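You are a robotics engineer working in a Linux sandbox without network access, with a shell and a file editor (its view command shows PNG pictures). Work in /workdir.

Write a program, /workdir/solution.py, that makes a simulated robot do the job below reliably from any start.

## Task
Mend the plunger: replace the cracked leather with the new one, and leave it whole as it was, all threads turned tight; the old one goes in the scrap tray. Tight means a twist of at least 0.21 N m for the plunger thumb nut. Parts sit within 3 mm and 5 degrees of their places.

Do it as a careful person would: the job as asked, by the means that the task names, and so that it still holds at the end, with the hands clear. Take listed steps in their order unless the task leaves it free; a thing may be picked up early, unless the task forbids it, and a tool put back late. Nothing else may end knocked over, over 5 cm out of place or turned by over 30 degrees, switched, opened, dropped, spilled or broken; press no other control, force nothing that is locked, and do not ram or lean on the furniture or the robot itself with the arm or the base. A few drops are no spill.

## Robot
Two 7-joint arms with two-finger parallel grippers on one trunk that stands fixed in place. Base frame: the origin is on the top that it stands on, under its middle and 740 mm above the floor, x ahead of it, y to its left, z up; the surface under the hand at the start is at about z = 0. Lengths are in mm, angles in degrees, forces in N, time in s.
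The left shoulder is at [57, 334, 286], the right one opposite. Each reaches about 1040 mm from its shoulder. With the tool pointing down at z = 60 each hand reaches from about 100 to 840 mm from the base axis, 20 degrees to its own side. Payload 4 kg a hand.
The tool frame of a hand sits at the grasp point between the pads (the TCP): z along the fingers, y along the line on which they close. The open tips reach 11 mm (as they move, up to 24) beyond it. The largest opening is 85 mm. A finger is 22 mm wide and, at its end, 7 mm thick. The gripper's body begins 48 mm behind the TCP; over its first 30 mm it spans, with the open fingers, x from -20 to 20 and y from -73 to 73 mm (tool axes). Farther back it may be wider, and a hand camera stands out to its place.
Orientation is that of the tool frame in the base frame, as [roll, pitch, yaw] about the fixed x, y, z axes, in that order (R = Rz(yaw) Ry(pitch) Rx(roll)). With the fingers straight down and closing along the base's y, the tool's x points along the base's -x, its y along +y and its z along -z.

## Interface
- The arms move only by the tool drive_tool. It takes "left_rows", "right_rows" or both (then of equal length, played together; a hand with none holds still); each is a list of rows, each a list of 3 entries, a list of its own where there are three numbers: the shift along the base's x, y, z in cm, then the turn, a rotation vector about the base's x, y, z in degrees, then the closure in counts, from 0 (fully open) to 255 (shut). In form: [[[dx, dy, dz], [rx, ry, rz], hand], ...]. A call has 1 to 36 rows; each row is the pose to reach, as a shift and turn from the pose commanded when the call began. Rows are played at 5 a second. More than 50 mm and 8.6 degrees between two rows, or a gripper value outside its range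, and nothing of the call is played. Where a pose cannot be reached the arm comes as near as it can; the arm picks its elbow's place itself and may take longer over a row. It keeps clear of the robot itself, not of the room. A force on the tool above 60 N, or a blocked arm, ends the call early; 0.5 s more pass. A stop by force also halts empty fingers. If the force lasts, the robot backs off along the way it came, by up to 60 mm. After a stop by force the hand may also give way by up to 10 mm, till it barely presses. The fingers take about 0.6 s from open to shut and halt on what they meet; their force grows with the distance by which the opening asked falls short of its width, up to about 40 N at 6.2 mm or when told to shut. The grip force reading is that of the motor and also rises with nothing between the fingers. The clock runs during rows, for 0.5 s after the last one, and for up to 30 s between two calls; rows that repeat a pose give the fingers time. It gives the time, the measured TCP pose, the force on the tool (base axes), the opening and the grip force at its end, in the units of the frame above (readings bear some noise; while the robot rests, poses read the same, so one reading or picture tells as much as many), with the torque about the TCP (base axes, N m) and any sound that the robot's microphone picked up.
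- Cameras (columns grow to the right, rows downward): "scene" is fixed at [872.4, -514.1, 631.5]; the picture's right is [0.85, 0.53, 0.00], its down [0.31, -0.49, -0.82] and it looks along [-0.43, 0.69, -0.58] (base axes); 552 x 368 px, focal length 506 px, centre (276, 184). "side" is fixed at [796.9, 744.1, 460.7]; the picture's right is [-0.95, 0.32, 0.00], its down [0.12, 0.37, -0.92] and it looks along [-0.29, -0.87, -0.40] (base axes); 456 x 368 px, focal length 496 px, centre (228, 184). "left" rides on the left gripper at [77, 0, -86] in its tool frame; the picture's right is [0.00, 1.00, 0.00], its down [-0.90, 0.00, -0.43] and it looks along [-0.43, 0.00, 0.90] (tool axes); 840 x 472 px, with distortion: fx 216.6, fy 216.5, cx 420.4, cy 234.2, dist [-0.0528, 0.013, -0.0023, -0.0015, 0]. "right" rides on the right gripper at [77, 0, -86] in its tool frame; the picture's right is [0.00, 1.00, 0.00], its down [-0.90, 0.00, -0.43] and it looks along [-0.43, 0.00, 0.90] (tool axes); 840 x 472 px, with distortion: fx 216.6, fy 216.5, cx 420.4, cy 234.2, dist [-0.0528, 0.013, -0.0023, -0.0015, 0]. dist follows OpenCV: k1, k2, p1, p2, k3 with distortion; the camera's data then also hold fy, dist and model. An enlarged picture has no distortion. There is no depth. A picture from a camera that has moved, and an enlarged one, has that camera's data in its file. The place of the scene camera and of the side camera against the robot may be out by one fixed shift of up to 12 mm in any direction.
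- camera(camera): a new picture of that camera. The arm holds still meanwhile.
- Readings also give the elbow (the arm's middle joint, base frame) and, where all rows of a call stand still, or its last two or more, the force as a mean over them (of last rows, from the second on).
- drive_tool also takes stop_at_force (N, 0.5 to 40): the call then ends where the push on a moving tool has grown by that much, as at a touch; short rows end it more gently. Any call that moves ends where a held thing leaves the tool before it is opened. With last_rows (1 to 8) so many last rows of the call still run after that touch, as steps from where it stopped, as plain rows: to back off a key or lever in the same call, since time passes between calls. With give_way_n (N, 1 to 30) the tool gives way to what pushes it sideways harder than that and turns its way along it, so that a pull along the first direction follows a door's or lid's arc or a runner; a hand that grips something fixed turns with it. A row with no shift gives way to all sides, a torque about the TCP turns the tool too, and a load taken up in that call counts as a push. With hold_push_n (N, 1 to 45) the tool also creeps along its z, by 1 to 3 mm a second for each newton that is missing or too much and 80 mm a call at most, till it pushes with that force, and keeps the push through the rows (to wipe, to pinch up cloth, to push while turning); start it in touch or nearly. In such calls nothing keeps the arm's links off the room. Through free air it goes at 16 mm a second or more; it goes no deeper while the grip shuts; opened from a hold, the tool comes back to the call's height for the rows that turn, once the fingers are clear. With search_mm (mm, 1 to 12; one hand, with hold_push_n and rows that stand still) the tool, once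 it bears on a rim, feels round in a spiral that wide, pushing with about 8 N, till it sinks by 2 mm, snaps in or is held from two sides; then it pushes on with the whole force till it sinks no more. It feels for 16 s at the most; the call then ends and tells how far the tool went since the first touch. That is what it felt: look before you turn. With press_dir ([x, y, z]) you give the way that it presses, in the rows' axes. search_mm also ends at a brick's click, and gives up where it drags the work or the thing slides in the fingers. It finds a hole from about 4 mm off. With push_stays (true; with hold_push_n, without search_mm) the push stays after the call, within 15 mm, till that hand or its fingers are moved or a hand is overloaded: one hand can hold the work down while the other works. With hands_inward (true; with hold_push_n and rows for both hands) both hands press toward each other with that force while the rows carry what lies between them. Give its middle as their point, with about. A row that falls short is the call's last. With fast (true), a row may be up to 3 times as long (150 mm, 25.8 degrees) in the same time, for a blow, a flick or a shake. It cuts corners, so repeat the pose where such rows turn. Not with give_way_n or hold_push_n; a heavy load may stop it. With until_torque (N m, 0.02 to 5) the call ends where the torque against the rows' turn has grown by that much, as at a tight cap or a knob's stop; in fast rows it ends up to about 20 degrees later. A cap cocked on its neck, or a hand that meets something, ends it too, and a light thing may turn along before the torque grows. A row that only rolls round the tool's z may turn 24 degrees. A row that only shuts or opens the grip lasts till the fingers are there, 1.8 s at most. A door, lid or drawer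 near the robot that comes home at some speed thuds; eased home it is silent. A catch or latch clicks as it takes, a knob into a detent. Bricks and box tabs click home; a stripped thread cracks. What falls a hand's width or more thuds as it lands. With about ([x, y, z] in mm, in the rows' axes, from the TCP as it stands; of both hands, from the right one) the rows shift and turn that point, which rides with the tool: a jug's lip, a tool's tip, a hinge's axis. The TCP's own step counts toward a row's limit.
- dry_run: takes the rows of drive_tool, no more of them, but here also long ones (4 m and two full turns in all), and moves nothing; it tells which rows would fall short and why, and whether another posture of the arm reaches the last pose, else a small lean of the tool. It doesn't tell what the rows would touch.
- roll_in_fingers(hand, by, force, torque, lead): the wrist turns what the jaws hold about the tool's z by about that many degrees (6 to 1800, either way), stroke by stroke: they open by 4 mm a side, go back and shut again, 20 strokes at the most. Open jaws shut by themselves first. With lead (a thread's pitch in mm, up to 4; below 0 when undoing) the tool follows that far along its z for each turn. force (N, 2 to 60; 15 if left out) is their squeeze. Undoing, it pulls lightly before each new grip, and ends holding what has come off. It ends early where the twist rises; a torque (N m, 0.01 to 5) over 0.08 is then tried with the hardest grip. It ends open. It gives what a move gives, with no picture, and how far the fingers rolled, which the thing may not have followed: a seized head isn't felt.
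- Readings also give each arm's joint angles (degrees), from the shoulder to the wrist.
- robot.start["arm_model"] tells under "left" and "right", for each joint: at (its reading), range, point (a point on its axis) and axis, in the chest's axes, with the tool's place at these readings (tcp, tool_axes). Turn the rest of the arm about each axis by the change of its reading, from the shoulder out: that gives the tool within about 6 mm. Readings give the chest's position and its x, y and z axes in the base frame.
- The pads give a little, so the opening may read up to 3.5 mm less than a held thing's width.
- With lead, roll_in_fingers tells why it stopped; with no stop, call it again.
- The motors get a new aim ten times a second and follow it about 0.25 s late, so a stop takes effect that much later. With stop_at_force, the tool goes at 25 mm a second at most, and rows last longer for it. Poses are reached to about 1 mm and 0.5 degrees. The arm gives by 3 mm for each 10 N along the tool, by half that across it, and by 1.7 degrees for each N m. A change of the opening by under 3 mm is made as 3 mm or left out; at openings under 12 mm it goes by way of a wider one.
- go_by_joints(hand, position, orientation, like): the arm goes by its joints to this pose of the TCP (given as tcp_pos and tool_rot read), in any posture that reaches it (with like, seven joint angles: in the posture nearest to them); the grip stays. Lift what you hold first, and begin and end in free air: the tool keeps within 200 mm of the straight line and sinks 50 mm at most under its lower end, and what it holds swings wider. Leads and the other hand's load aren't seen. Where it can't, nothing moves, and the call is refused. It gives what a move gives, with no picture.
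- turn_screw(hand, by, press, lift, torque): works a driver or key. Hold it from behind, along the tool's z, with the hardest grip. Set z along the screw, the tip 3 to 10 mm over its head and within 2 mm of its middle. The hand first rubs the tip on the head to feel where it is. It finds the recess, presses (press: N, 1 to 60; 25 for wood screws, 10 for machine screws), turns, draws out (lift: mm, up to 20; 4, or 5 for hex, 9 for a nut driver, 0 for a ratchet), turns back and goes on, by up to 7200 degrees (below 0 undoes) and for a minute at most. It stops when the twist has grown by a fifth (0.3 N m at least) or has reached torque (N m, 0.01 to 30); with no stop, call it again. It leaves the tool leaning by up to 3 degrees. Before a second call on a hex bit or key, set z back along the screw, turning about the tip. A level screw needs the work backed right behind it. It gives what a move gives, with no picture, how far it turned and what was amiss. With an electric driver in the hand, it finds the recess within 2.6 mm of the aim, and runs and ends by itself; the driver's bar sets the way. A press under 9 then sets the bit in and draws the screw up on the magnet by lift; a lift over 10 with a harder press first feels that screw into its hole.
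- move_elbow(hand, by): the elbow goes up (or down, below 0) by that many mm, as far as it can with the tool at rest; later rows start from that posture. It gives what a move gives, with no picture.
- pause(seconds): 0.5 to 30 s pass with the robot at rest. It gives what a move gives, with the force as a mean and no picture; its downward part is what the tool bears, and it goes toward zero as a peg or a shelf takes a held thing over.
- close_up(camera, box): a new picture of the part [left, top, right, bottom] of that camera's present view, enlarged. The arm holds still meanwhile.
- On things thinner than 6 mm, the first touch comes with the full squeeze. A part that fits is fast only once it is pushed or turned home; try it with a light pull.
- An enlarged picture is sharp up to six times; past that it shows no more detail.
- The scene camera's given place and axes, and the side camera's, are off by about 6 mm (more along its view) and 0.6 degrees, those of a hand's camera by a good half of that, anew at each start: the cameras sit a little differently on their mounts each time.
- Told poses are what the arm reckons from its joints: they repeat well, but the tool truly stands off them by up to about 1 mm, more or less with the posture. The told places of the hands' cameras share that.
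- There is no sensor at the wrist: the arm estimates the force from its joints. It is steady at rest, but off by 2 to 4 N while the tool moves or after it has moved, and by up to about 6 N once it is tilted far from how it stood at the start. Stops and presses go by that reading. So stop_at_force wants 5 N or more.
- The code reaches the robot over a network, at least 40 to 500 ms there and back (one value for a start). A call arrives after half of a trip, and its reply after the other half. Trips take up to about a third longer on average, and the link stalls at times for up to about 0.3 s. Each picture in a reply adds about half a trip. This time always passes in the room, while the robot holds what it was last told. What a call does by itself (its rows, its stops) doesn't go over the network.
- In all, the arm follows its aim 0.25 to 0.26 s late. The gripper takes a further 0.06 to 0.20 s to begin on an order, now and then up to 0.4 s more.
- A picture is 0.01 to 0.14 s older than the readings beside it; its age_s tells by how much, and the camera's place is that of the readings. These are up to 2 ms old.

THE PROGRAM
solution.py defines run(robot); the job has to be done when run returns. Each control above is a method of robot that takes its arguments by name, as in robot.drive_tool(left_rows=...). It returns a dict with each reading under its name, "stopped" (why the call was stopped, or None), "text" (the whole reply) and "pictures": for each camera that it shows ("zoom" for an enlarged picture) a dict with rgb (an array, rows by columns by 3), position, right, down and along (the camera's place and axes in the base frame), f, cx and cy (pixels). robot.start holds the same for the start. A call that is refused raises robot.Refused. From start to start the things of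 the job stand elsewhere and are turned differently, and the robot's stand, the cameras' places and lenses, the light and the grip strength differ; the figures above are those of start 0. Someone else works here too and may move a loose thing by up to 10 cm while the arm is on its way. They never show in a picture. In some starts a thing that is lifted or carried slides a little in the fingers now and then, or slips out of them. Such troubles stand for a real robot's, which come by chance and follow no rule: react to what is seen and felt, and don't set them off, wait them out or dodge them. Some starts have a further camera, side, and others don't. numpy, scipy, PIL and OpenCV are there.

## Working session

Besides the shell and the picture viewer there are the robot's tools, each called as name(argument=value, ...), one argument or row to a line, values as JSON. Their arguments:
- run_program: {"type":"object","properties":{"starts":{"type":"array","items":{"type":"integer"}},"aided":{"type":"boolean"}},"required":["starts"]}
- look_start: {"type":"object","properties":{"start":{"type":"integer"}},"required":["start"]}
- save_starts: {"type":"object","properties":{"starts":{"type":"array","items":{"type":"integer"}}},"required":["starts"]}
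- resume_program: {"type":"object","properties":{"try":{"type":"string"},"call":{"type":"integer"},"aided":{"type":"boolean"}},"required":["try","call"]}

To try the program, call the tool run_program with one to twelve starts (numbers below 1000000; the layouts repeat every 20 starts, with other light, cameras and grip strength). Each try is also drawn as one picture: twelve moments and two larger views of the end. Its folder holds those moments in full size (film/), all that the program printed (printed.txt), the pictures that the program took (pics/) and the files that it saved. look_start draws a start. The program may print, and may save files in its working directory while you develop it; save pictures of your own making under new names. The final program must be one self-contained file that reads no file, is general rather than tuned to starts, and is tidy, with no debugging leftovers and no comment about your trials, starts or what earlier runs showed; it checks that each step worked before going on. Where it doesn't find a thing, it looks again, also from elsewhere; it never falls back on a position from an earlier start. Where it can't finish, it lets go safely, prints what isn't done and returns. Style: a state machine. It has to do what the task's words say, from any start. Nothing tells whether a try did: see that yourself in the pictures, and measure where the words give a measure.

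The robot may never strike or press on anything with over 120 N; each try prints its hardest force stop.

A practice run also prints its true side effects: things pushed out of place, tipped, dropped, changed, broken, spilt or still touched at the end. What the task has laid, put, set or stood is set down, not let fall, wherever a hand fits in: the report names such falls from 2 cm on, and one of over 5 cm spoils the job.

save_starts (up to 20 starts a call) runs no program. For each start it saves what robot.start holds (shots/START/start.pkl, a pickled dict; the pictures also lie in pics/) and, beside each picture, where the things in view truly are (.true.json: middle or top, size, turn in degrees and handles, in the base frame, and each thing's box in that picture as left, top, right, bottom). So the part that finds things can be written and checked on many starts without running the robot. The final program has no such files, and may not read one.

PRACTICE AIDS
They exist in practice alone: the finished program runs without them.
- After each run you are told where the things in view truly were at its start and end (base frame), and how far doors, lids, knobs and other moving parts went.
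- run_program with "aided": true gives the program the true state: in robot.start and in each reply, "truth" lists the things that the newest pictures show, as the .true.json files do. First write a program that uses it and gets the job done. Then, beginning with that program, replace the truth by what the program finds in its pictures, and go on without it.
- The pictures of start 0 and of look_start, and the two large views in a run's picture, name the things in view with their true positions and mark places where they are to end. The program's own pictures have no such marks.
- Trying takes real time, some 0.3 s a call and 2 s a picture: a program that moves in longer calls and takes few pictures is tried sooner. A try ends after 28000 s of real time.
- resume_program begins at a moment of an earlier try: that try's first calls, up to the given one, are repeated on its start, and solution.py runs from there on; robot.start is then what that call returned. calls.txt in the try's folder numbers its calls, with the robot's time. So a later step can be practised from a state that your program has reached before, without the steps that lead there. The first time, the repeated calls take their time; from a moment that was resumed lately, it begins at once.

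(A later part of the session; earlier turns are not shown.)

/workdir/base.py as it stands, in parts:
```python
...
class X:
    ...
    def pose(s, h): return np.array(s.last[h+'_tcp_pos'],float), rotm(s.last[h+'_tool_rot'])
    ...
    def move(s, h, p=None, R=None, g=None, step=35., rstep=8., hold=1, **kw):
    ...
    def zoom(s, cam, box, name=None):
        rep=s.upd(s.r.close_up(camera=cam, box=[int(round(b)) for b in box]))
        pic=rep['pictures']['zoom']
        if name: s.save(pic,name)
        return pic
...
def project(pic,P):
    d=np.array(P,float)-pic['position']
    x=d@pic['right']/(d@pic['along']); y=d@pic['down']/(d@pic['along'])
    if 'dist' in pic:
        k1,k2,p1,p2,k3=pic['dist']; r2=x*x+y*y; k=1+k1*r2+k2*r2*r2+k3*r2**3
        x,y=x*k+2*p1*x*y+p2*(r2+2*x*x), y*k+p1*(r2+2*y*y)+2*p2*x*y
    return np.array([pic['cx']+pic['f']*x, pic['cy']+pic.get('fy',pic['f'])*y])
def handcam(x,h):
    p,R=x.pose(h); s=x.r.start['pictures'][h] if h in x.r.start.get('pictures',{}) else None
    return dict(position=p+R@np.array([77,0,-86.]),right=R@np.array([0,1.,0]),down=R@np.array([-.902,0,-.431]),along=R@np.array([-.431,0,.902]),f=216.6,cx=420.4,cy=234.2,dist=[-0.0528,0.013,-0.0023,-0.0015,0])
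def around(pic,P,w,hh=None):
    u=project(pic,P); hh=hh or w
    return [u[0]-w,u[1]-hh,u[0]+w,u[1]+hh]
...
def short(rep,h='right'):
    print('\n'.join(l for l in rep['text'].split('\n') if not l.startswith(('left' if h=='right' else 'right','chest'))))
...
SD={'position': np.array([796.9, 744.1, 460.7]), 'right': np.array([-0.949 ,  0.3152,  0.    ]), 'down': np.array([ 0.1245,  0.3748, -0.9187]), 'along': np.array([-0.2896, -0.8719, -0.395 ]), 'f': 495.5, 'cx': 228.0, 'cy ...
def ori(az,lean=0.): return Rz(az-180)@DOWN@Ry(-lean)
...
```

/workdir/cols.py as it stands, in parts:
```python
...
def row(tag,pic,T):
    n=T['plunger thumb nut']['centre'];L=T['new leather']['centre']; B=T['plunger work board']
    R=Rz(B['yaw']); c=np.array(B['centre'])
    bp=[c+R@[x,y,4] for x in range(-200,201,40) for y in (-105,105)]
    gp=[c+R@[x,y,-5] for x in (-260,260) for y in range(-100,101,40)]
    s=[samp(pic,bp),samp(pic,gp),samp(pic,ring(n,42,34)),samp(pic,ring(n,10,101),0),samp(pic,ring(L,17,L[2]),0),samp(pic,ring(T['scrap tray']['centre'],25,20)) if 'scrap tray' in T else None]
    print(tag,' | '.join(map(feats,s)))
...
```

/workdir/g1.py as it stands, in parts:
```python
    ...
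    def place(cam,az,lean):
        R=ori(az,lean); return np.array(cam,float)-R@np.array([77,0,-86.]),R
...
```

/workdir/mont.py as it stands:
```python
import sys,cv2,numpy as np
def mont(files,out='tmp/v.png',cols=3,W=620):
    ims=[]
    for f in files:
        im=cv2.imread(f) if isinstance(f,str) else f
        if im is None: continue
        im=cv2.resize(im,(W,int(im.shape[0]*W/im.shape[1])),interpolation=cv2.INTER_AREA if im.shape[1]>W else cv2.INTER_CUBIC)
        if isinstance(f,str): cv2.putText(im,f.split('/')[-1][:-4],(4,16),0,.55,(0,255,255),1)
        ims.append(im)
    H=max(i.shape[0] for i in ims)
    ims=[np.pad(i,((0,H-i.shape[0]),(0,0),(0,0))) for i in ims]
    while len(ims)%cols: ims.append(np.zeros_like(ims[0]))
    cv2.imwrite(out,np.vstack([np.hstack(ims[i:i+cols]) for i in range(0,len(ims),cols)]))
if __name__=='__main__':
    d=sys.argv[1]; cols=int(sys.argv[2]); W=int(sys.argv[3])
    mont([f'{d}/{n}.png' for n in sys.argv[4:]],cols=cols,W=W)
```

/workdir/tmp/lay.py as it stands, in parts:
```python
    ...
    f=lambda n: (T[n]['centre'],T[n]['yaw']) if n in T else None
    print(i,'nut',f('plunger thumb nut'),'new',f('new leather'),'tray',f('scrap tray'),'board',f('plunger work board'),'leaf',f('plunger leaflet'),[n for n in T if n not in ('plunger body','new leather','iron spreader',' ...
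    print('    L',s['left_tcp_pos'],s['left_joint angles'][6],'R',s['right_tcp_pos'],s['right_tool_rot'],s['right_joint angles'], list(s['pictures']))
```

```bash
cd /workdir && cat > vis.py <<'E'
from collections import namedtuple

import cv2
import numpy as np
from scipy.spatial.transform import Rotation

UP = np.array([0., 0., 1.])


def turn(vector):
    """The rotation matrix of a rotation vector in degrees."""
    return Rotation.from_rotvec(np.asarray(vector, float), degrees=True).as_matrix()


def unit(vectors):
    return vectors / (np.linalg.norm(vectors, axis=-1, keepdims=True) + 1e-9)


class Shape:
    """A turned part: its sections, as counter-clockwise (radius, height) corners, swept round its axis.

    With a core (half length, half width) the sections are swept round that rectangle instead.
    Swatches are (radius, height, colour) of places on it that have a known colour."""
    CELL = 0.1

    def __init__(self, sections, swatches=(), core=(0., 0.)):
        self.sections = [np.array(section, float) for section in sections]
        self.swatches = swatches
        self.core = np.array(core, float)
        corners = np.vstack(self.sections)
        self.radius = corners[:, 0].max() + np.hypot(*core)
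        self.height = corners[:, 1].max()
        self.low = corners.min(0) - 1
        solid = np.zeros(((corners.max(0) + 1 - self.low) / self.CELL).astype(int)[::-1], np.uint8)
        for section in self.sections:
            cv2.fillPoly(solid, [np.round((section - self.low) / self.CELL).astype(np.int32)], 1)
        self.solid = cv2.erode(solid, np.ones((5, 5), np.uint8))
        self.spacing = max(0.8, self.radius / 30)
        loops = [self.loop(r, z) for r, z in corners if r >= 0]
        self.points, self.tangents = (np.vstack(part) for part in zip(*loops))
        self.owner = np.concatenate([[i] * len(l[0]) for i, l in zip(np.flatnonzero(corners[:, 0] >= 0), loops)])

    def loop(self, radius, height):
        """Points and tangents once round the part."""
        count = 4 * max(1, round(np.pi * radius / 2 / self.spacing))
        angles = (np.arange(count) + 0.5) * 2 * np.pi / count
        out = np.column_stack([np.cos(angles), np.sin(angles)])
        flat = np.sign(out) * self.core + radius * out
        for across in (0, 1):
            for along in np.arange(-self.core[1 - across] + self.spacing / 2, self.core[1 - across], self.spacing):
                normals = np.outer([1, -1], np.eye(2)[across])
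                flat = np.vstack([flat, normals * (self.core + radius) + along * np.eye(2)[1 - across]])
                out = np.vstack([out, normals])
        return (np.column_stack([flat, np.full(len(flat), height)]),
                np.column_stack([-out[:, 1], out[:, 0], np.zeros(len(out))]))

    def flanks(self, eye):
        """Points and tangents of the lines where the outer walls turn away from the eye."""
        points, tangents = [np.zeros((0, 3))], [np.zeros((0, 3))]
        for section in [] if self.core.any() else self.sections:
            for (r0, z0), (r1, z1) in zip(section, np.roll(section, -1, 0)):
                if z1 - z0 < 2:
                    continue
                cosine = (r0 + (r1 - r0) / (z1 - z0) * (eye[2] - z0)) / (np.hypot(*eye[:2]) + 1e-6)
                if abs(cosine) > 0.95:
                    continue
                for angle in np.arctan2(eye[1], eye[0]) + np.arccos(cosine) * np.array([1, -1]):
                    foot, top = (np.array([r * np.cos(angle), r * np.sin(angle), z]) for r, z in ((r0, z0), (r1, z1)))
                    share = np.arange(1, z1 - z0, 2 * self.spacing)[:, None] / (z1 - z0)
                    points.append(foot + share * (top - foot))
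                    tangents.append(np.tile(unit(top - foot), (len(share), 1)))
        return np.vstack(points), np.vstack(tangents)

    def visible(self, points, eye):
        """Which of its own points the part does not hide from the eye."""
        steps = 0.5 + np.linspace(0, 1, 50) ** 1.5 * np.hypot(self.height, 2 * self.radius)
        rays = points[:, None] + unit(eye - points)[:, None] * steps[:, None]
        radii = np.linalg.norm(np.maximum(np.abs(rays[..., :2]) - self.core, 0), axis=-1)
        columns = np.clip((radii - self.low[0]) / self.CELL + 0.5, 0, self.solid.shape[1] - 1).astype(int)
        rows = np.clip((rays[..., 2] - self.low[1]) / self.CELL + 0.5, 0, self.solid.shape[0] - 1).astype(int)
        return ~self.solid[rows, columns].any(1)

    def edges(self, foot, axes, eye):
        """The edges seen from the eye when the part stands at foot, as points and tangents."""
        eye = (eye - foot) @ axes
        points, tangents = (np.vstack(pair) for pair in zip((self.points, self.tangents), self.flanks(eye)))
        seen = self.visible(points, eye)
        self.seen = seen
        return foot + points[seen] @ axes.T, tangents[seen] @ axes.T

    def patches(self, foot, axes, eye):
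        """The swatches seen from the eye, as (points, colour)."""
        for radius, height, colour in self.swatches:
            points = self.loop(radius, height)[0]
            points = points[self.visible(points, (eye - foot) @ axes)]
            if len(points) > 8:
                yield foot + points[::len(points) // 8] @ axes.T, colour


Fit = namedtuple('Fit', 'foot axes edges colour')


class View:
    """An undistorted picture with its camera."""

    def __init__(self, picture, shift=(0., 0., 0.)):
        self.rgb = picture['rgb'].astype(np.float32)
        self.eye = np.array(picture['position'], float) + shift
        self.axes = np.array([picture[name] for name in ('right', 'down', 'along')], float)
        self.f = picture['f']
        self.middle = np.array([picture['cx'], picture['cy']]) - 0.5
        smooth = cv2.GaussianBlur(self.rgb, (0, 0), 1.2)
        dx, dy = cv2.Sobel(smooth, -1, 1, 0, scale=0.45), cv2.Sobel(smooth, -1, 0, 1, scale=0.45)
        xx, yy, xy = (dx * dx).mean(2), (dy * dy).mean(2), (dx * dy).mean(2)
        faint = (4 + 0.05 * smooth.mean(2)) ** 2
        self.slope = np.dstack([xx - yy, 2 * xy, xx + yy, faint])
        red, green, blue = (smooth + 4).transpose(2, 0, 1)
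        self.tint = np.dstack([(red - green) / (red + green), (green - blue) / (green + blue), smooth.max(2)])

    def pixels(self, points):
        local = (points - self.eye) @ self.axes.T
        return self.middle + self.f * local[..., :2] / np.maximum(local[..., 2:], 1.)

    def scale(self, point):
        """Pixels for a millimetre at that point."""
        return self.f / max((point - self.eye) @ self.axes[2], 1.)

    def normals(self, points, tangents):
        along = unit(self.pixels(points + 0.1 * tangents) - self.pixels(points))
        return np.column_stack([along[:, 1], -along[:, 0]])

    @staticmethod
    def sample(image, pixels):
        """The image's values at an array of pixels; zero outside the picture."""
        return cv2.remap(image, pixels.astype(np.float32), None, cv2.INTER_LINEAR)

    def likeness(self, colour, pixels):
        """How well the pixels agree with a colour's (low, high) bounds of redness, yellowness and brightness."""
        tint = self.sample(self.tint, pixels)
        low, high = np.array(colour, np.float32).T
        beyond = np.maximum(np.maximum(low - tint, tint - high), 0) / np.array([0.03, 0.04, 15], np.float32)
        return np.exp(-0.5 * (beyond ** 2).sum(-1)) * (tint[..., 2] > 0)

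    def colour_match(self, shape, foot, axes, shifts=np.zeros((1, 3))):
        """The mean agreement of the shape's swatches, for each shift of its place."""
        shares = [self.likeness(colour, self.pixels(points + shifts[:, None])).mean(1)
                  for points, colour in shape.patches(foot, axes, self.eye)]
        return np.mean(shares, 0) if shares else np.full(len(shifts), 0.5)

    def nearest_edges(self, points, normals, reach):
        """For each point, how far along its normal (pixels) the picture has a like edge, and how clear that is."""
        width = int(np.ceil(reach)) + 1
        steps = np.arange(-width, width + 1.)
        slope = self.sample(self.slope, self.pixels(points)[:, None] + normals[:, None] * steps[:, None])
        double = np.column_stack([normals[:, 0] ** 2 - normals[:, 1] ** 2, 2 * normals[:, 0] * normals[:, 1]])
        aligned = (slope[..., :2] * double[:, None]).sum(-1)
        strength = np.sqrt(np.maximum(aligned + slope[..., 2], 0))
        before, here, after = strength[:, :-2], strength[:, 1:-1], strength[:, 2:]
        clear = np.maximum(aligned / (slope[..., 2] + slope[..., 3] + 1e-3), 0)[:, 1:-1]
        clear = clear * ((here >= before) & (here > after))
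        best = np.argmax(clear * np.exp(-0.5 * (steps[1:-1] / reach) ** 2), 1)
        pick = np.arange(len(points)), best
        between = 0.5 * (before[pick] - after[pick]) / np.minimum(before[pick] - 2 * here[pick] + after[pick], -1e-6)
        return steps[1:-1][best] + np.clip(between, -0.5, 0.5), clear[pick]

    def refine(self, shape, foot, axes, doubt, reach):
        """Moves the shape till its edges lie on the picture's.

        doubt tells how far its place (mm) and its turn (degrees) may be off, along and about the base's axes."""
        foot, scale = np.array(foot, float), self.scale(foot)
        finest = max(0.35 * scale, 1.5)
        weight = 1 / np.array(doubt, float) ** 2
        moved = np.zeros(6)
        for span in np.geomspace(max(reach * scale, finest), finest, 7):
            points, tangents = shape.edges(foot, axes, self.eye)
            normals = self.normals(points, tangents)
            offsets, clear = self.nearest_edges(points, normals, span)
            local = (points - self.eye) @ self.axes.T
            across = np.column_stack([normals, -(normals * local[:, :2]).sum(1) / local[:, 2]])
            by_shift = self.f / local[:, 2:] * (across @ self.axes)
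            jacobian = np.hstack([by_shift, np.radians(np.cross(points - foot, by_shift))])
            step = np.zeros(6)
            for _ in range(3):
                trust = clear / (1 + ((offsets - jacobian @ step) / (0.5 * span)) ** 2)
                trusted = jacobian.T * trust * 40 / len(points) / (0.4 * span) ** 2
                step = np.linalg.solve(trusted @ jacobian + np.diag(weight), trusted @ offsets - weight * moved)
            moved += step
            foot, axes = foot + step[:3], turn(step[3:]) @ axes
        found = np.minimum(1.6 * clear, 1) * np.exp(-0.5 * ((offsets - jacobian @ step) / finest) ** 2)
        return Fit(foot, axes, found.mean(), self.colour_match(shape, foot, axes)[0])

    def candidates(self, shape, poses, radius, step, count, allowed=None):
        """The likeliest (foot, axes) among the poses shifted level by up to the radius."""
        ticks = np.arange(-int(radius / step), int(radius / step) + 1) * step
        shifts = np.stack(np.meshgrid(ticks, ticks, [0.]), -1).reshape(-1, 3)
        shifts = shifts[np.linalg.norm(shifts, axis=1) <= radius]
        direction = self.slope[..., :2] / (self.slope[..., 2:3] + self.slope[..., 3:])
        direction = cv2.GaussianBlur(direction, (0, 0), max(0.4 * step * self.scale(poses[0][0]), 0.5))
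        scored = []
        for foot, axes in poses:
            some = shifts if allowed is None else shifts[allowed(foot + shifts)]
            if not len(some):
                continue
            colour = self.colour_match(shape, foot, axes, some)
            some = some[colour >= 0.5 * colour.max()]
            points, tangents = shape.edges(foot, axes, self.eye)
            points, tangents = (part[::max(1, len(points) // 150)] for part in (points, tangents))
            normals = self.normals(points, tangents)
            double = np.column_stack([normals[:, 0] ** 2 - normals[:, 1] ** 2, 2 * normals[:, 0] * normals[:, 1]])
            score = (self.sample(direction, self.pixels(points + some[:, None])) * double).sum(-1).mean(1)
            score *= 0.5 + colour[colour >= 0.5 * colour.max()]
            for _ in range(count):
                best = np.argmax(score)
                if score[best] > 0:
                    scored.append((score[best], foot + some[best], axes))
                score[np.linalg.norm(some - some[best], axis=1) < 2.5 * step] = 0
        return [entry[1:] for entry in sorted(scored, key=lambda entry: -entry[0])[:count]]

    def find(self, shape, poses, radius, step, doubt, count=4, allowed=None):
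        """The best fit of the shape near any of the poses, or None."""
        fits = [self.refine(shape, foot, axes, doubt, 1.5 * step)
                for foot, axes in self.candidates(shape, poses, radius, step, count, allowed)]
        return max(fits, key=lambda fit: fit.edges * (0.5 + fit.colour), default=None)
E
cat > parts0.py <<'E'
from vis import *
ORANGE=((0.13,0.32),(0.16,0.42),(50,255))
BRASS=((0.0,0.22),(0.14,0.6),(30,255))
GREY=((-0.05,0.05),(-0.05,0.07),(30,255))
DARK=((-0.08,0.12),(-0.08,0.15),(0,85))
RED=((0.2,0.55),(-0.02,0.13),(50,255))
SLATE=((-0.1,0.02),(-0.12,0.05),(40,180))
def up(sec,z): return [(r,h+z) for r,h in sec]
NUT_S=[(5.2,0),(9,0),(9,4),(15.5,4),(15.5,14),(5.2,14)]
SPR_S=[(5.5,0),(20.5,0),(20.5,6),(12,6),(12,26),(5.5,26)]
CUP_S=[(11,0),(24,0),(25,2),(26,17),(23.3,17),(22,3),(11,3)]
BODY_S=[(-1,-3),(23,-3),(23,0),(10,0),(10,3),(4.8,3),(4.8,39),(4,40),(-1,40)]
E
cat > t1.py <<'E'
from parts0 import *
import pickle,sys,time
from mont import mont
def draw(v,shape,fit,crop=None):
    im=np.ascontiguousarray(v.rgb[:,:,::-1].astype(np.uint8))
    p,t=shape.edges(fit.foot,fit.axes,v.eye)
    uv=v.pixels(p)
    for u in uv: cv2.circle(im,(int(round(u[0]*16)),int(round(u[1]*16))),14,(0,255,0),-1,cv2.LINE_AA,4)
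    if crop:
        lo=np.maximum(uv.min(0)-20,0).astype(int); hi=(uv.max(0)+20).astype(int); im=im[lo[1]:hi[1],lo[0]:hi[0]]
    return im
def load(f):
    d=pickle.load(open(f,'rb')); return View(d['pic']),d['truth'],d['last']
if __name__=='__main__':
    I=np.eye(3); ims=[]
    W=Shape([up(CUP_S,-29),up(SPR_S,-26),NUT_S,up(BODY_S,-29)])
    for f,shape,name,z in [('runs/015_start21/nut1',W,'plunger thumb nut',87),('runs/015_start33/new',Shape([CUP_S]),'new leather',9),('runs/011_start0/a3',Shape([BODY_S]),None,58),('runs/006_start0/h2',Shape([NUT_S]),'plunger thumb nut',9),('runs/012_start0/a0',Shape([SPR_S]),'iron spreader',9),('runs/011_start0/a7',Shape([CUP_S,BODY_S]),'new leather',58)]:
        v,T,l=load(f+'.pkl'); c=T[name]['centre'] if name else (543,32)
        t=time.time(); fit=v.find(shape,[(np.array([c[0],c[1],z],float),I)],15,1.,(9,9,4,.01,.01,.01)); print(f,c,fit.foot.round(1),round(fit.edges,2),time.time()-t)
        ims.append(draw(v,shape,fit,1))
    mont(ims,cols=3,W=640)
E
python3 t1.py
```

```text
runs/015_start21/nut1 [553.0, 38.0, 94.0] [554.3  37.8  92.2] 0.65 0.39623236656188965
runs/015_start33/new [472.0, -134.0, 18.0] [ 470.4 -133.3    9.9] 0.71 0.18876886367797852
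runs/011_start0/a3 (543, 32) [546.3  32.5  54.9] 0.72 0.15225887298583984
runs/006_start0/h2 [590.0, -79.0, 16.0] [593.1 -75.1  12.1] 0.63 0.10339522361755371
runs/012_start0/a0 [545.0, -64.0, 22.0] [547.3 -65.3   8.9] 0.73 0.12132954597473145
runs/011_start0/a7 [543.0, 32.0, 67.0] [546.6  35.3  59.4] 0.68 0.257415771484375
```

View /workdir/tmp/v.png

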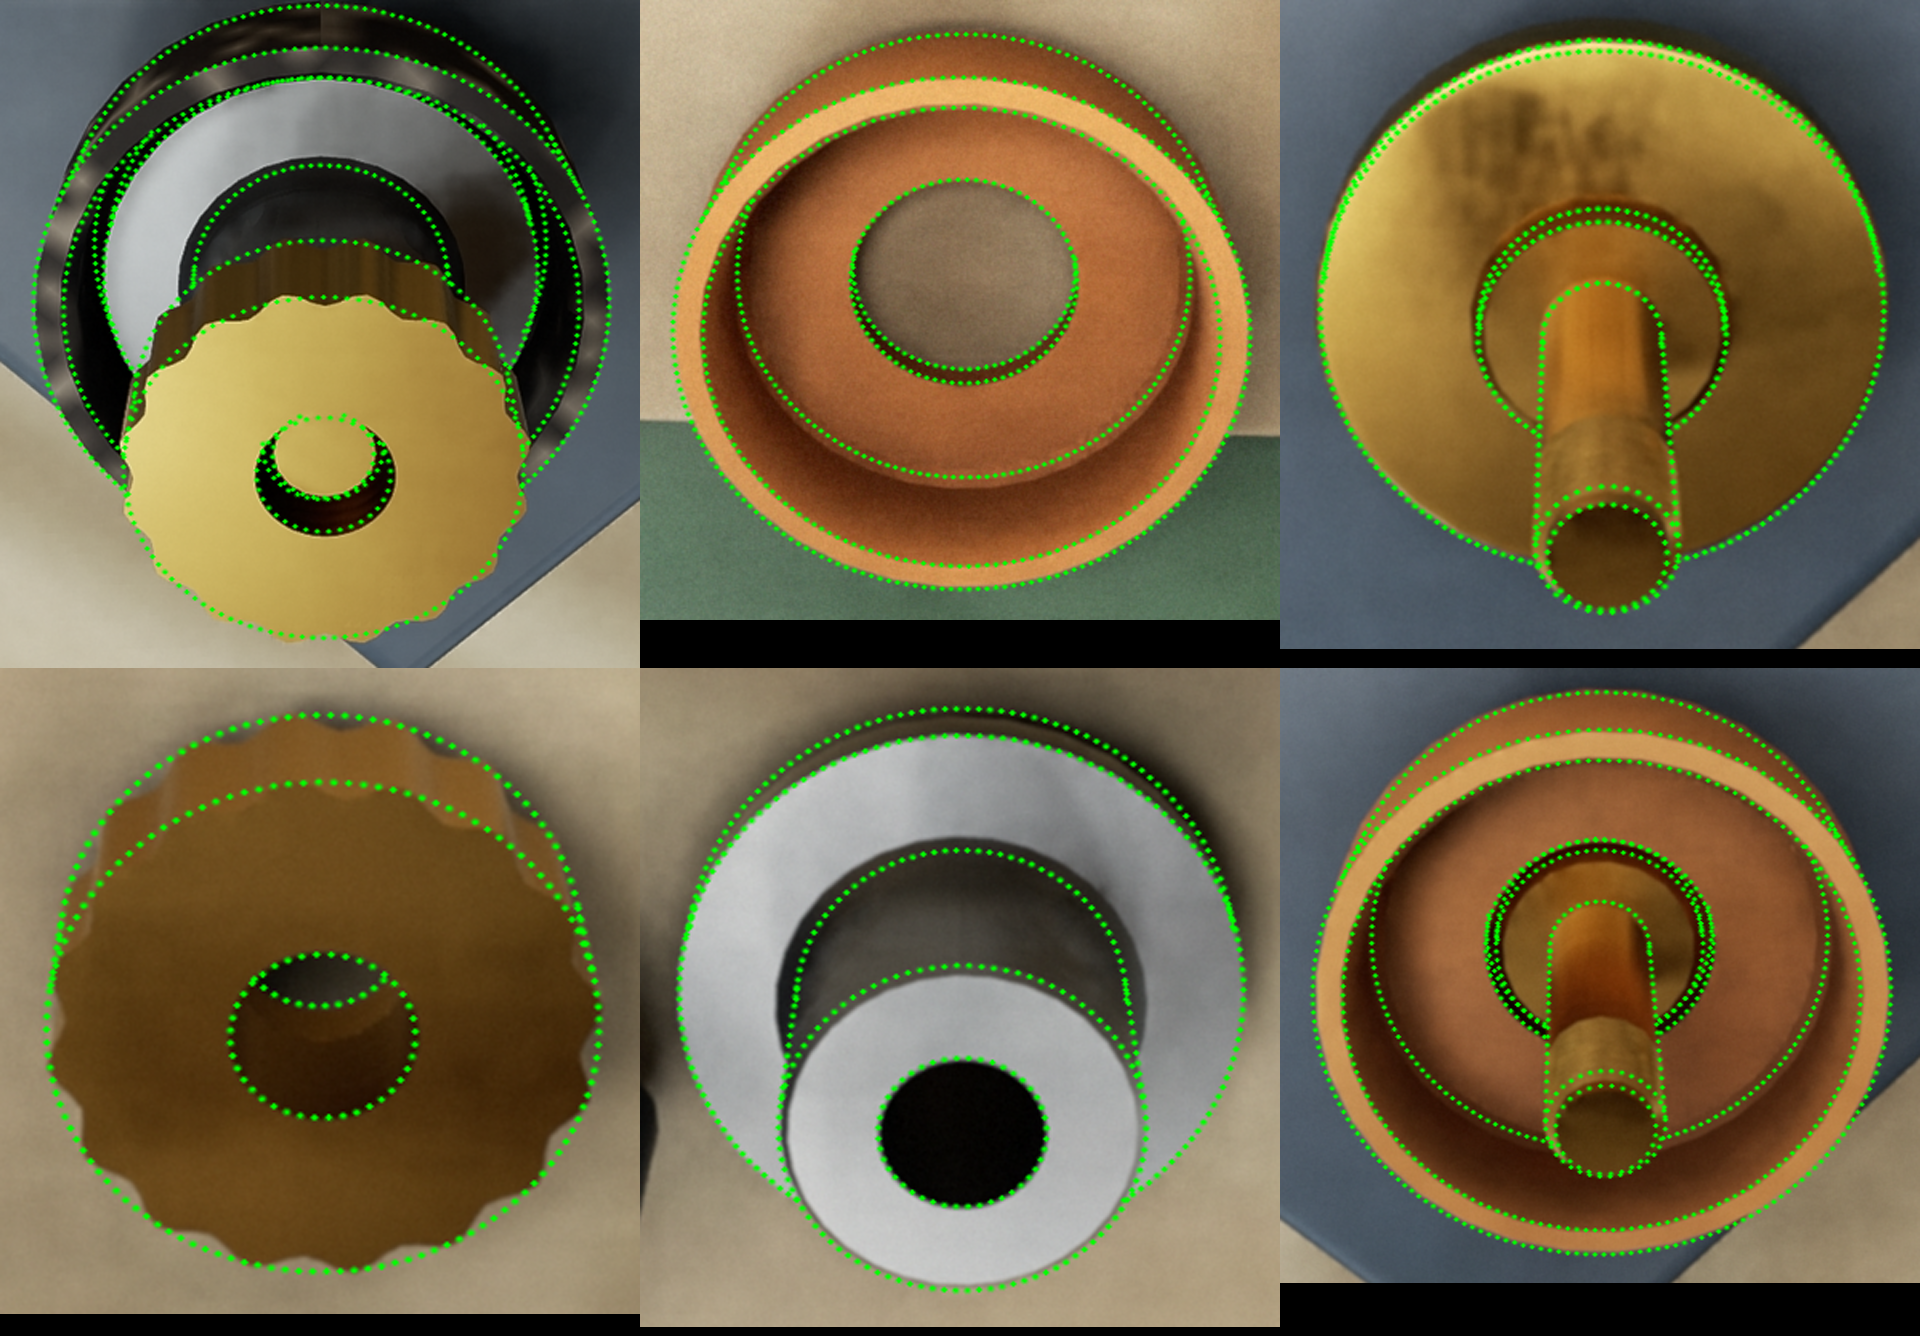

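```bash
cd /workdir && cat runs/011_start0/calls.txt | tail -60 | tr '\n' ';'; echo; cat runs/011_start0/printed.txt | cut -c1-220 | head -40; cat e8.py
```

```text
64 368.3 s drive_tool;65 369.5 s drive_tool;66 370.8 s drive_tool;67 372.0 s drive_tool;68 373.3 s drive_tool;69 374.5 s drive_tool;70 375.8 s drive_tool;71 377.0 s drive_tool;72 378.3 s drive_tool;73 378.4 s close_up;74 378.7 s close_up;75 380.4 s drive_tool;76 382.1 s drive_tool;77 383.5 s drive_tool;78 386.2 s drive_tool;79 387.6 s drive_tool;80 389.1 s drive_tool;81 390.8 s drive_tool;82 392.2 s drive_tool;83 393.7 s drive_tool;84 398.9 s drive_tool;85 399.1 s close_up;86 400.6 s drive_tool;87 401.9 s drive_tool;88 403.1 s drive_tool;89 405.0 s drive_tool;90 407.0 s drive_tool;91 407.2 s close_up;92 409.3 s drive_tool;93 410.8 s drive_tool;94 412.7 s drive_tool;95 414.2 s drive_tool;96 415.9 s drive_tool;97 416.0 s close_up;98 418.4 s drive_tool;99 419.6 s drive_tool;100 419.8 s close_up;101 421.7 s drive_tool;102 423.4 s drive_tool;103 424.6 s drive_tool;104 425.9 s drive_tool;105 426.0 s close_up;106 427.6 s drive_tool;107 428.9 s drive_tool;108 430.1 s drive_tool;109 431.7 s drive_tool;110 433.4 s drive_tool;111 435.4 s drive_tool;112 436.6 s drive_tool;113 437.9 s drive_tool;114 438.1 s close_up;115 439.6 s drive_tool;116 440.9 s drive_tool;117 442.1 s drive_tool;118 442.3 s close_up;119 444.8 s drive_tool;120 446.2 s drive_tool;121 447.4 s drive_tool;122 447.6 s close_up;123 447.8 s close_up;
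up t 380.4 [543.8, 27.2, 148.6] F [0.7, -1.5, 0.1] o 23.7 g 40.1  []
parked t 390.8 [545.8, -68.0, 49.8] F [0.5, -0.1, 2.5] o 23.7 g 40.5 stopped in row 5 (right hand): the force on the tool changed by as muc []
    iron spreader ([545.0, -64.0, 22.0], 47.0, 0, [9.0, 35.0])
old t 405.0 [543.0, 31.7, 83.0] F [-0.7, -0.1, 4.0] o 46.8 g 17.0  []
old up t 407.0 [543.1, 31.1, 139.5] F [1.0, 1.5, 0.4] o 46.8 g 16.6  []
tray t 410.8 [486.0, 224.2, 48.4] F [-0.9, 0.5, 1.0] o 46.8 g 16.0  []
tray t 412.7 [485.0, 225.5, 38.0] F [0.0, -1.2, 2.7] o 46.8 g 16.4 stopped in row 7 (right hand): the force on the tool changed by as muc []
new t 431.7 [517.1, -135.4, 34.1] F [-1.4, 0.7, 5.2] o 47.3 g 17.7  []
    new leather ([543.0, 32.0, 118.0], -41.0, 0, [109.0, 127.0])
over boss t 442.1 [542.6, 32.0, 92.0] F [-0.2, -0.2, 1.3] o 47.3 g 17.2  []
seated t 444.8 [543.5, 31.7, 82.9] F [-1.3, -0.3, 1.8] o 47.3 g 17.4 stopped in row 9 (right hand): the force on the tool changed by as muc []
    new leather ([543.0, 32.0, 67.0], -42.0, 0, [58.0, 75.0])
    plunger body ([548.0, 36.0, 53.0], 47.0, 0, [9.0, 98.0])
    new leather ([543.0, 32.0, 67.0], -42.0, 0, [58.0, 75.0])
    plunger body ([548.0, 36.0, 53.0], 47.0, 0, [9.0, 98.0])
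    new leather ([543.0, 32.0, 67.0], -42.0, 0, [58.0, 75.0])
    iron spreader ([545.0, -64.0, 22.0], 47.0, 0, [9.0, 35.0])
    plunger thumb nut ([590.0, -79.0, 16.0], 176.0, 0, [9.0, 23.0])
def B_(x,h,tag):
    l=x.last; print(tag,'t',l['time_s'],l[h+'_tcp_pos'],'F',l[h+'_contact_force'],'o',l[h+'_opening'],'g',l[h+'_grip_force'],(l['stopped'] or '')[:70],[s for s in l['text'].split('\n') if 'sound' in s or 'hear' in s])
def run(robot):
    x=X(robot); A='right'; B='left'; sd=SD; P=np.array([543.3,31.5,0]); x.g={A:255,B:125}
    RA=ori(-80,20); RB=ori(460,50); R=ori(90)
    p,_=x.pose(A); x.move(A,p+[0,0,28],RA,step=8); B_(x,A,'up')
    x.grip(B,30); p,_=x.pose(B); x.move(B,p-RB[:,2]*80,RB); x.move(B,[500,350,300],ori(440))
    off=RA@np.array([5,0,23.7])
    x.move(A,np.array([545,-65,125])-off,RA); x.move(A,np.array([545,-65,34])-off,RA)
    x.move(A,np.array([545,-65,22])-off,RA,stop_at_force=5,step=3); B_(x,A,'parked')
    x.grip(A,130); x.move(A,np.array([545,-65,125])-off,RA)
    x.move(A,P+[0,0,150],R,g=40); tr(x,'iron spreader')
    x.zoom(A,around(handcam(x,A),P+[0,0,75],70,40),'a0')
    settle(x,A,P+[0,0,82],R); x.grip(A,125); B_(x,A,'old')
    x.move(A,P+[0,0,140],R,step=10); B_(x,A,'old up')
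    x.zoom(A,around(handcam(x,A),P+[0,0,125],105,60),'a1')
    x.move(A,[485,225,140],R); x.move(A,[485,225,48],R); B_(x,A,'tray')
    x.move(A,[485,225,33],R,stop_at_force=5,step=3); B_(x,A,'tray')
    x.grip(A,70); x.move(A,[485,225,150],R)
    x.zoom(A,around(handcam(x,A),[485,225,20],105,60),'a2')
    settle(x,A,P+[0,0,150],R,g=40)
    x.zoom(A,around(handcam(x,A),P+[0,0,75],70,40),'a3')
    x.move(A,[517,-135,150],R); settle(x,A,[517,-135,80],R)
    x.zoom(A,around(handcam(x,A),[517,-135,20],70,40),'a4')
    settle(x,A,[517,-135,33],R); x.grip(A,125); B_(x,A,'new')
    x.move(A,[517,-135,140],R); settle(x,A,P+[0,0,135],R); tr(x,'new leather')
    x.zoom(A,around(handcam(x,A),P+[0,0,110],105,60),'a5')
    settle(x,A,P+[0,0,92],R); B_(x,A,'over boss')
    x.zoom(A,around(handcam(x,A),P+[0,0,75],105,60),'a6')
    x.move(A,P+[0,0,77],R,stop_at_force=8,step=2); B_(x,A,'seated'); tr(x,'new leather','plunger body')
    x.grip(A,60); x.move(A,P+[0,0,150],R); tr(x,'new leather','plunger body')
    x.zoom(A,around(handcam(x,A),P+[0,0,75],70,40),'a7')
    x.zoom('side',around(sd,[543,32,75],48,40),'s7'); tr(x,'new leather','iron spreader','plunger thumb nut')
```

```bash
cd /workdir && cat > g2.py <<'E'
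def run(robot):
    x=X(robot); A='right'; x.g[A]=0
    x.move('left',[400,400,380],x.pose('left')[1])
    items={'body':(543,32,78),'new':(517,-135,18),'spr':(545,-64,22),'nut':(590,-79,16)}
    for n,P in items.items():
        P=np.array(P,float)
        k=0
        for az,dx,dz,lean in [(90,0,62,0),(90,-45,62,0),(90,35,62,0),(-20,0,62,0),(-20,-45,62,0),(-20,35,62,0),(-20,0,110,0),(-90,0,62,0),(-90,-77,70,0),(-90,0,0,35)]:
            R=ori(az,lean)
            p=P+dx*R[:,0]+[0,0,dz] if not lean else P-R[:,2]*95+[0,0,5]
            x.move(A,[*x.pose(A)[0][:2],max(135,x.pose(A)[0][2])])
            if abs(az-getattr(x,'az',90))>1 or lean: x.move(A,[p[0],p[1],150],ori((az+getattr(x,'az',90))/2))
            x.az=az
            x.move(A,[p[0],p[1],max(p[2],135)],R); x.move(A,p,R,hold=3)
            x.zoom(A,around(handcam(x,A),P,80,45),'%s%d'%(n,k)); k+=1
        x.move(A,[*x.pose(A)[0][:2],170],ori(-90)); x.move(A,None,ori(0)); x.move(A,None,ori(90)); x.az=90
    x.zoom('side',around(SD,[543,32,70],48,40),'sbody')
    x.zoom('side',around(SD,[590,-79,16],48,40),'snut')
    x.move(A,[450,-250,380],ori(90))
    r=robot.go_by_joints(hand=A,position=[400,-380,380],orientation=[180,0,180],like=[-20,25,-55,85,20,80,0]); short(r)
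    print(Rot.from_matrix(ori(20)).as_euler('xyz',degrees=True))
E
cat base.py g2.py > solution.py
```

```text
(no output)
```

resume_program(
  try="011_start0",
  call=100,
  aided=true,
)

```text
start 0: the program ran to its end; ended at 675 s after 189 calls; force stops 0; side effects: none; picture: runs/016_start0/film.png
truly, at the start (base frame, mm): plunger body middle [547.0, 37.0, 53.0], turned 47.0 degrees; new leather middle [517.0, -135.0, 18.0], turned -40.0 degrees; iron spreader middle [543.0, 32.0, 74.0], turned 47.0 degrees; plunger thumb nut middle [543.0, 32.0, 94.0], turned 47.0 degrees; cracked leather middle [543.0, 32.0, 66.0], turned 47.0 degrees; scrap top [485.0, 225.0, 13.0], turned 92.0 degrees; plunger leaflet middle [234.0, -28.0, 133.0], turned 93.0 degrees; scrap tray middle [485.0, 225.0, 23.0], turned 92.0 degrees; plunger work board middle [522.0, 61.0, 5.0], turned 92.0 degrees
truly, at the end (base frame, mm): plunger body middle [548.0, 36.0, 53.0], turned 47.0 degrees; new leather middle [517.0, -135.0, 18.0], turned -40.0 degrees; iron spreader middle [545.0, -64.0, 22.0], turned 47.0 degrees; plunger thumb nut middle [590.0, -79.0, 16.0], turned 176.0 degrees; cracked leather middle [485.0, 226.0, 22.0], turned 45.0 degrees; scrap top [485.0, 225.0, 13.0], turned 92.0 degrees; scrap tray middle [485.0, 225.0, 23.0], turned 92.0 degrees
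time_s: 674.5
right_tcp_pos: [400.2, -380.0, 380.2]
right_tool_rot: [-179.9, 0.3, 180.0]
right_contact_force: [-0.1, 0.3, 0.6]
right_ft_torque: [0.18, 0.01, -0.09]
right_opening: 84.8
right_grip_force: 0.2
right_joint angles: [-131.7, -38.1, -68.9, 87.6, -36.7, 104.6, -122.9]
right_elbow: [228.7, -126.0, 613.1]
[180.   0.  20.]
```

```bash
cd /workdir && python3 mont.py runs/016_start0 3 640 body9 new9 spr9 nut9 sbody snut body8 spr8 nut8
```

```text
(no output)
```

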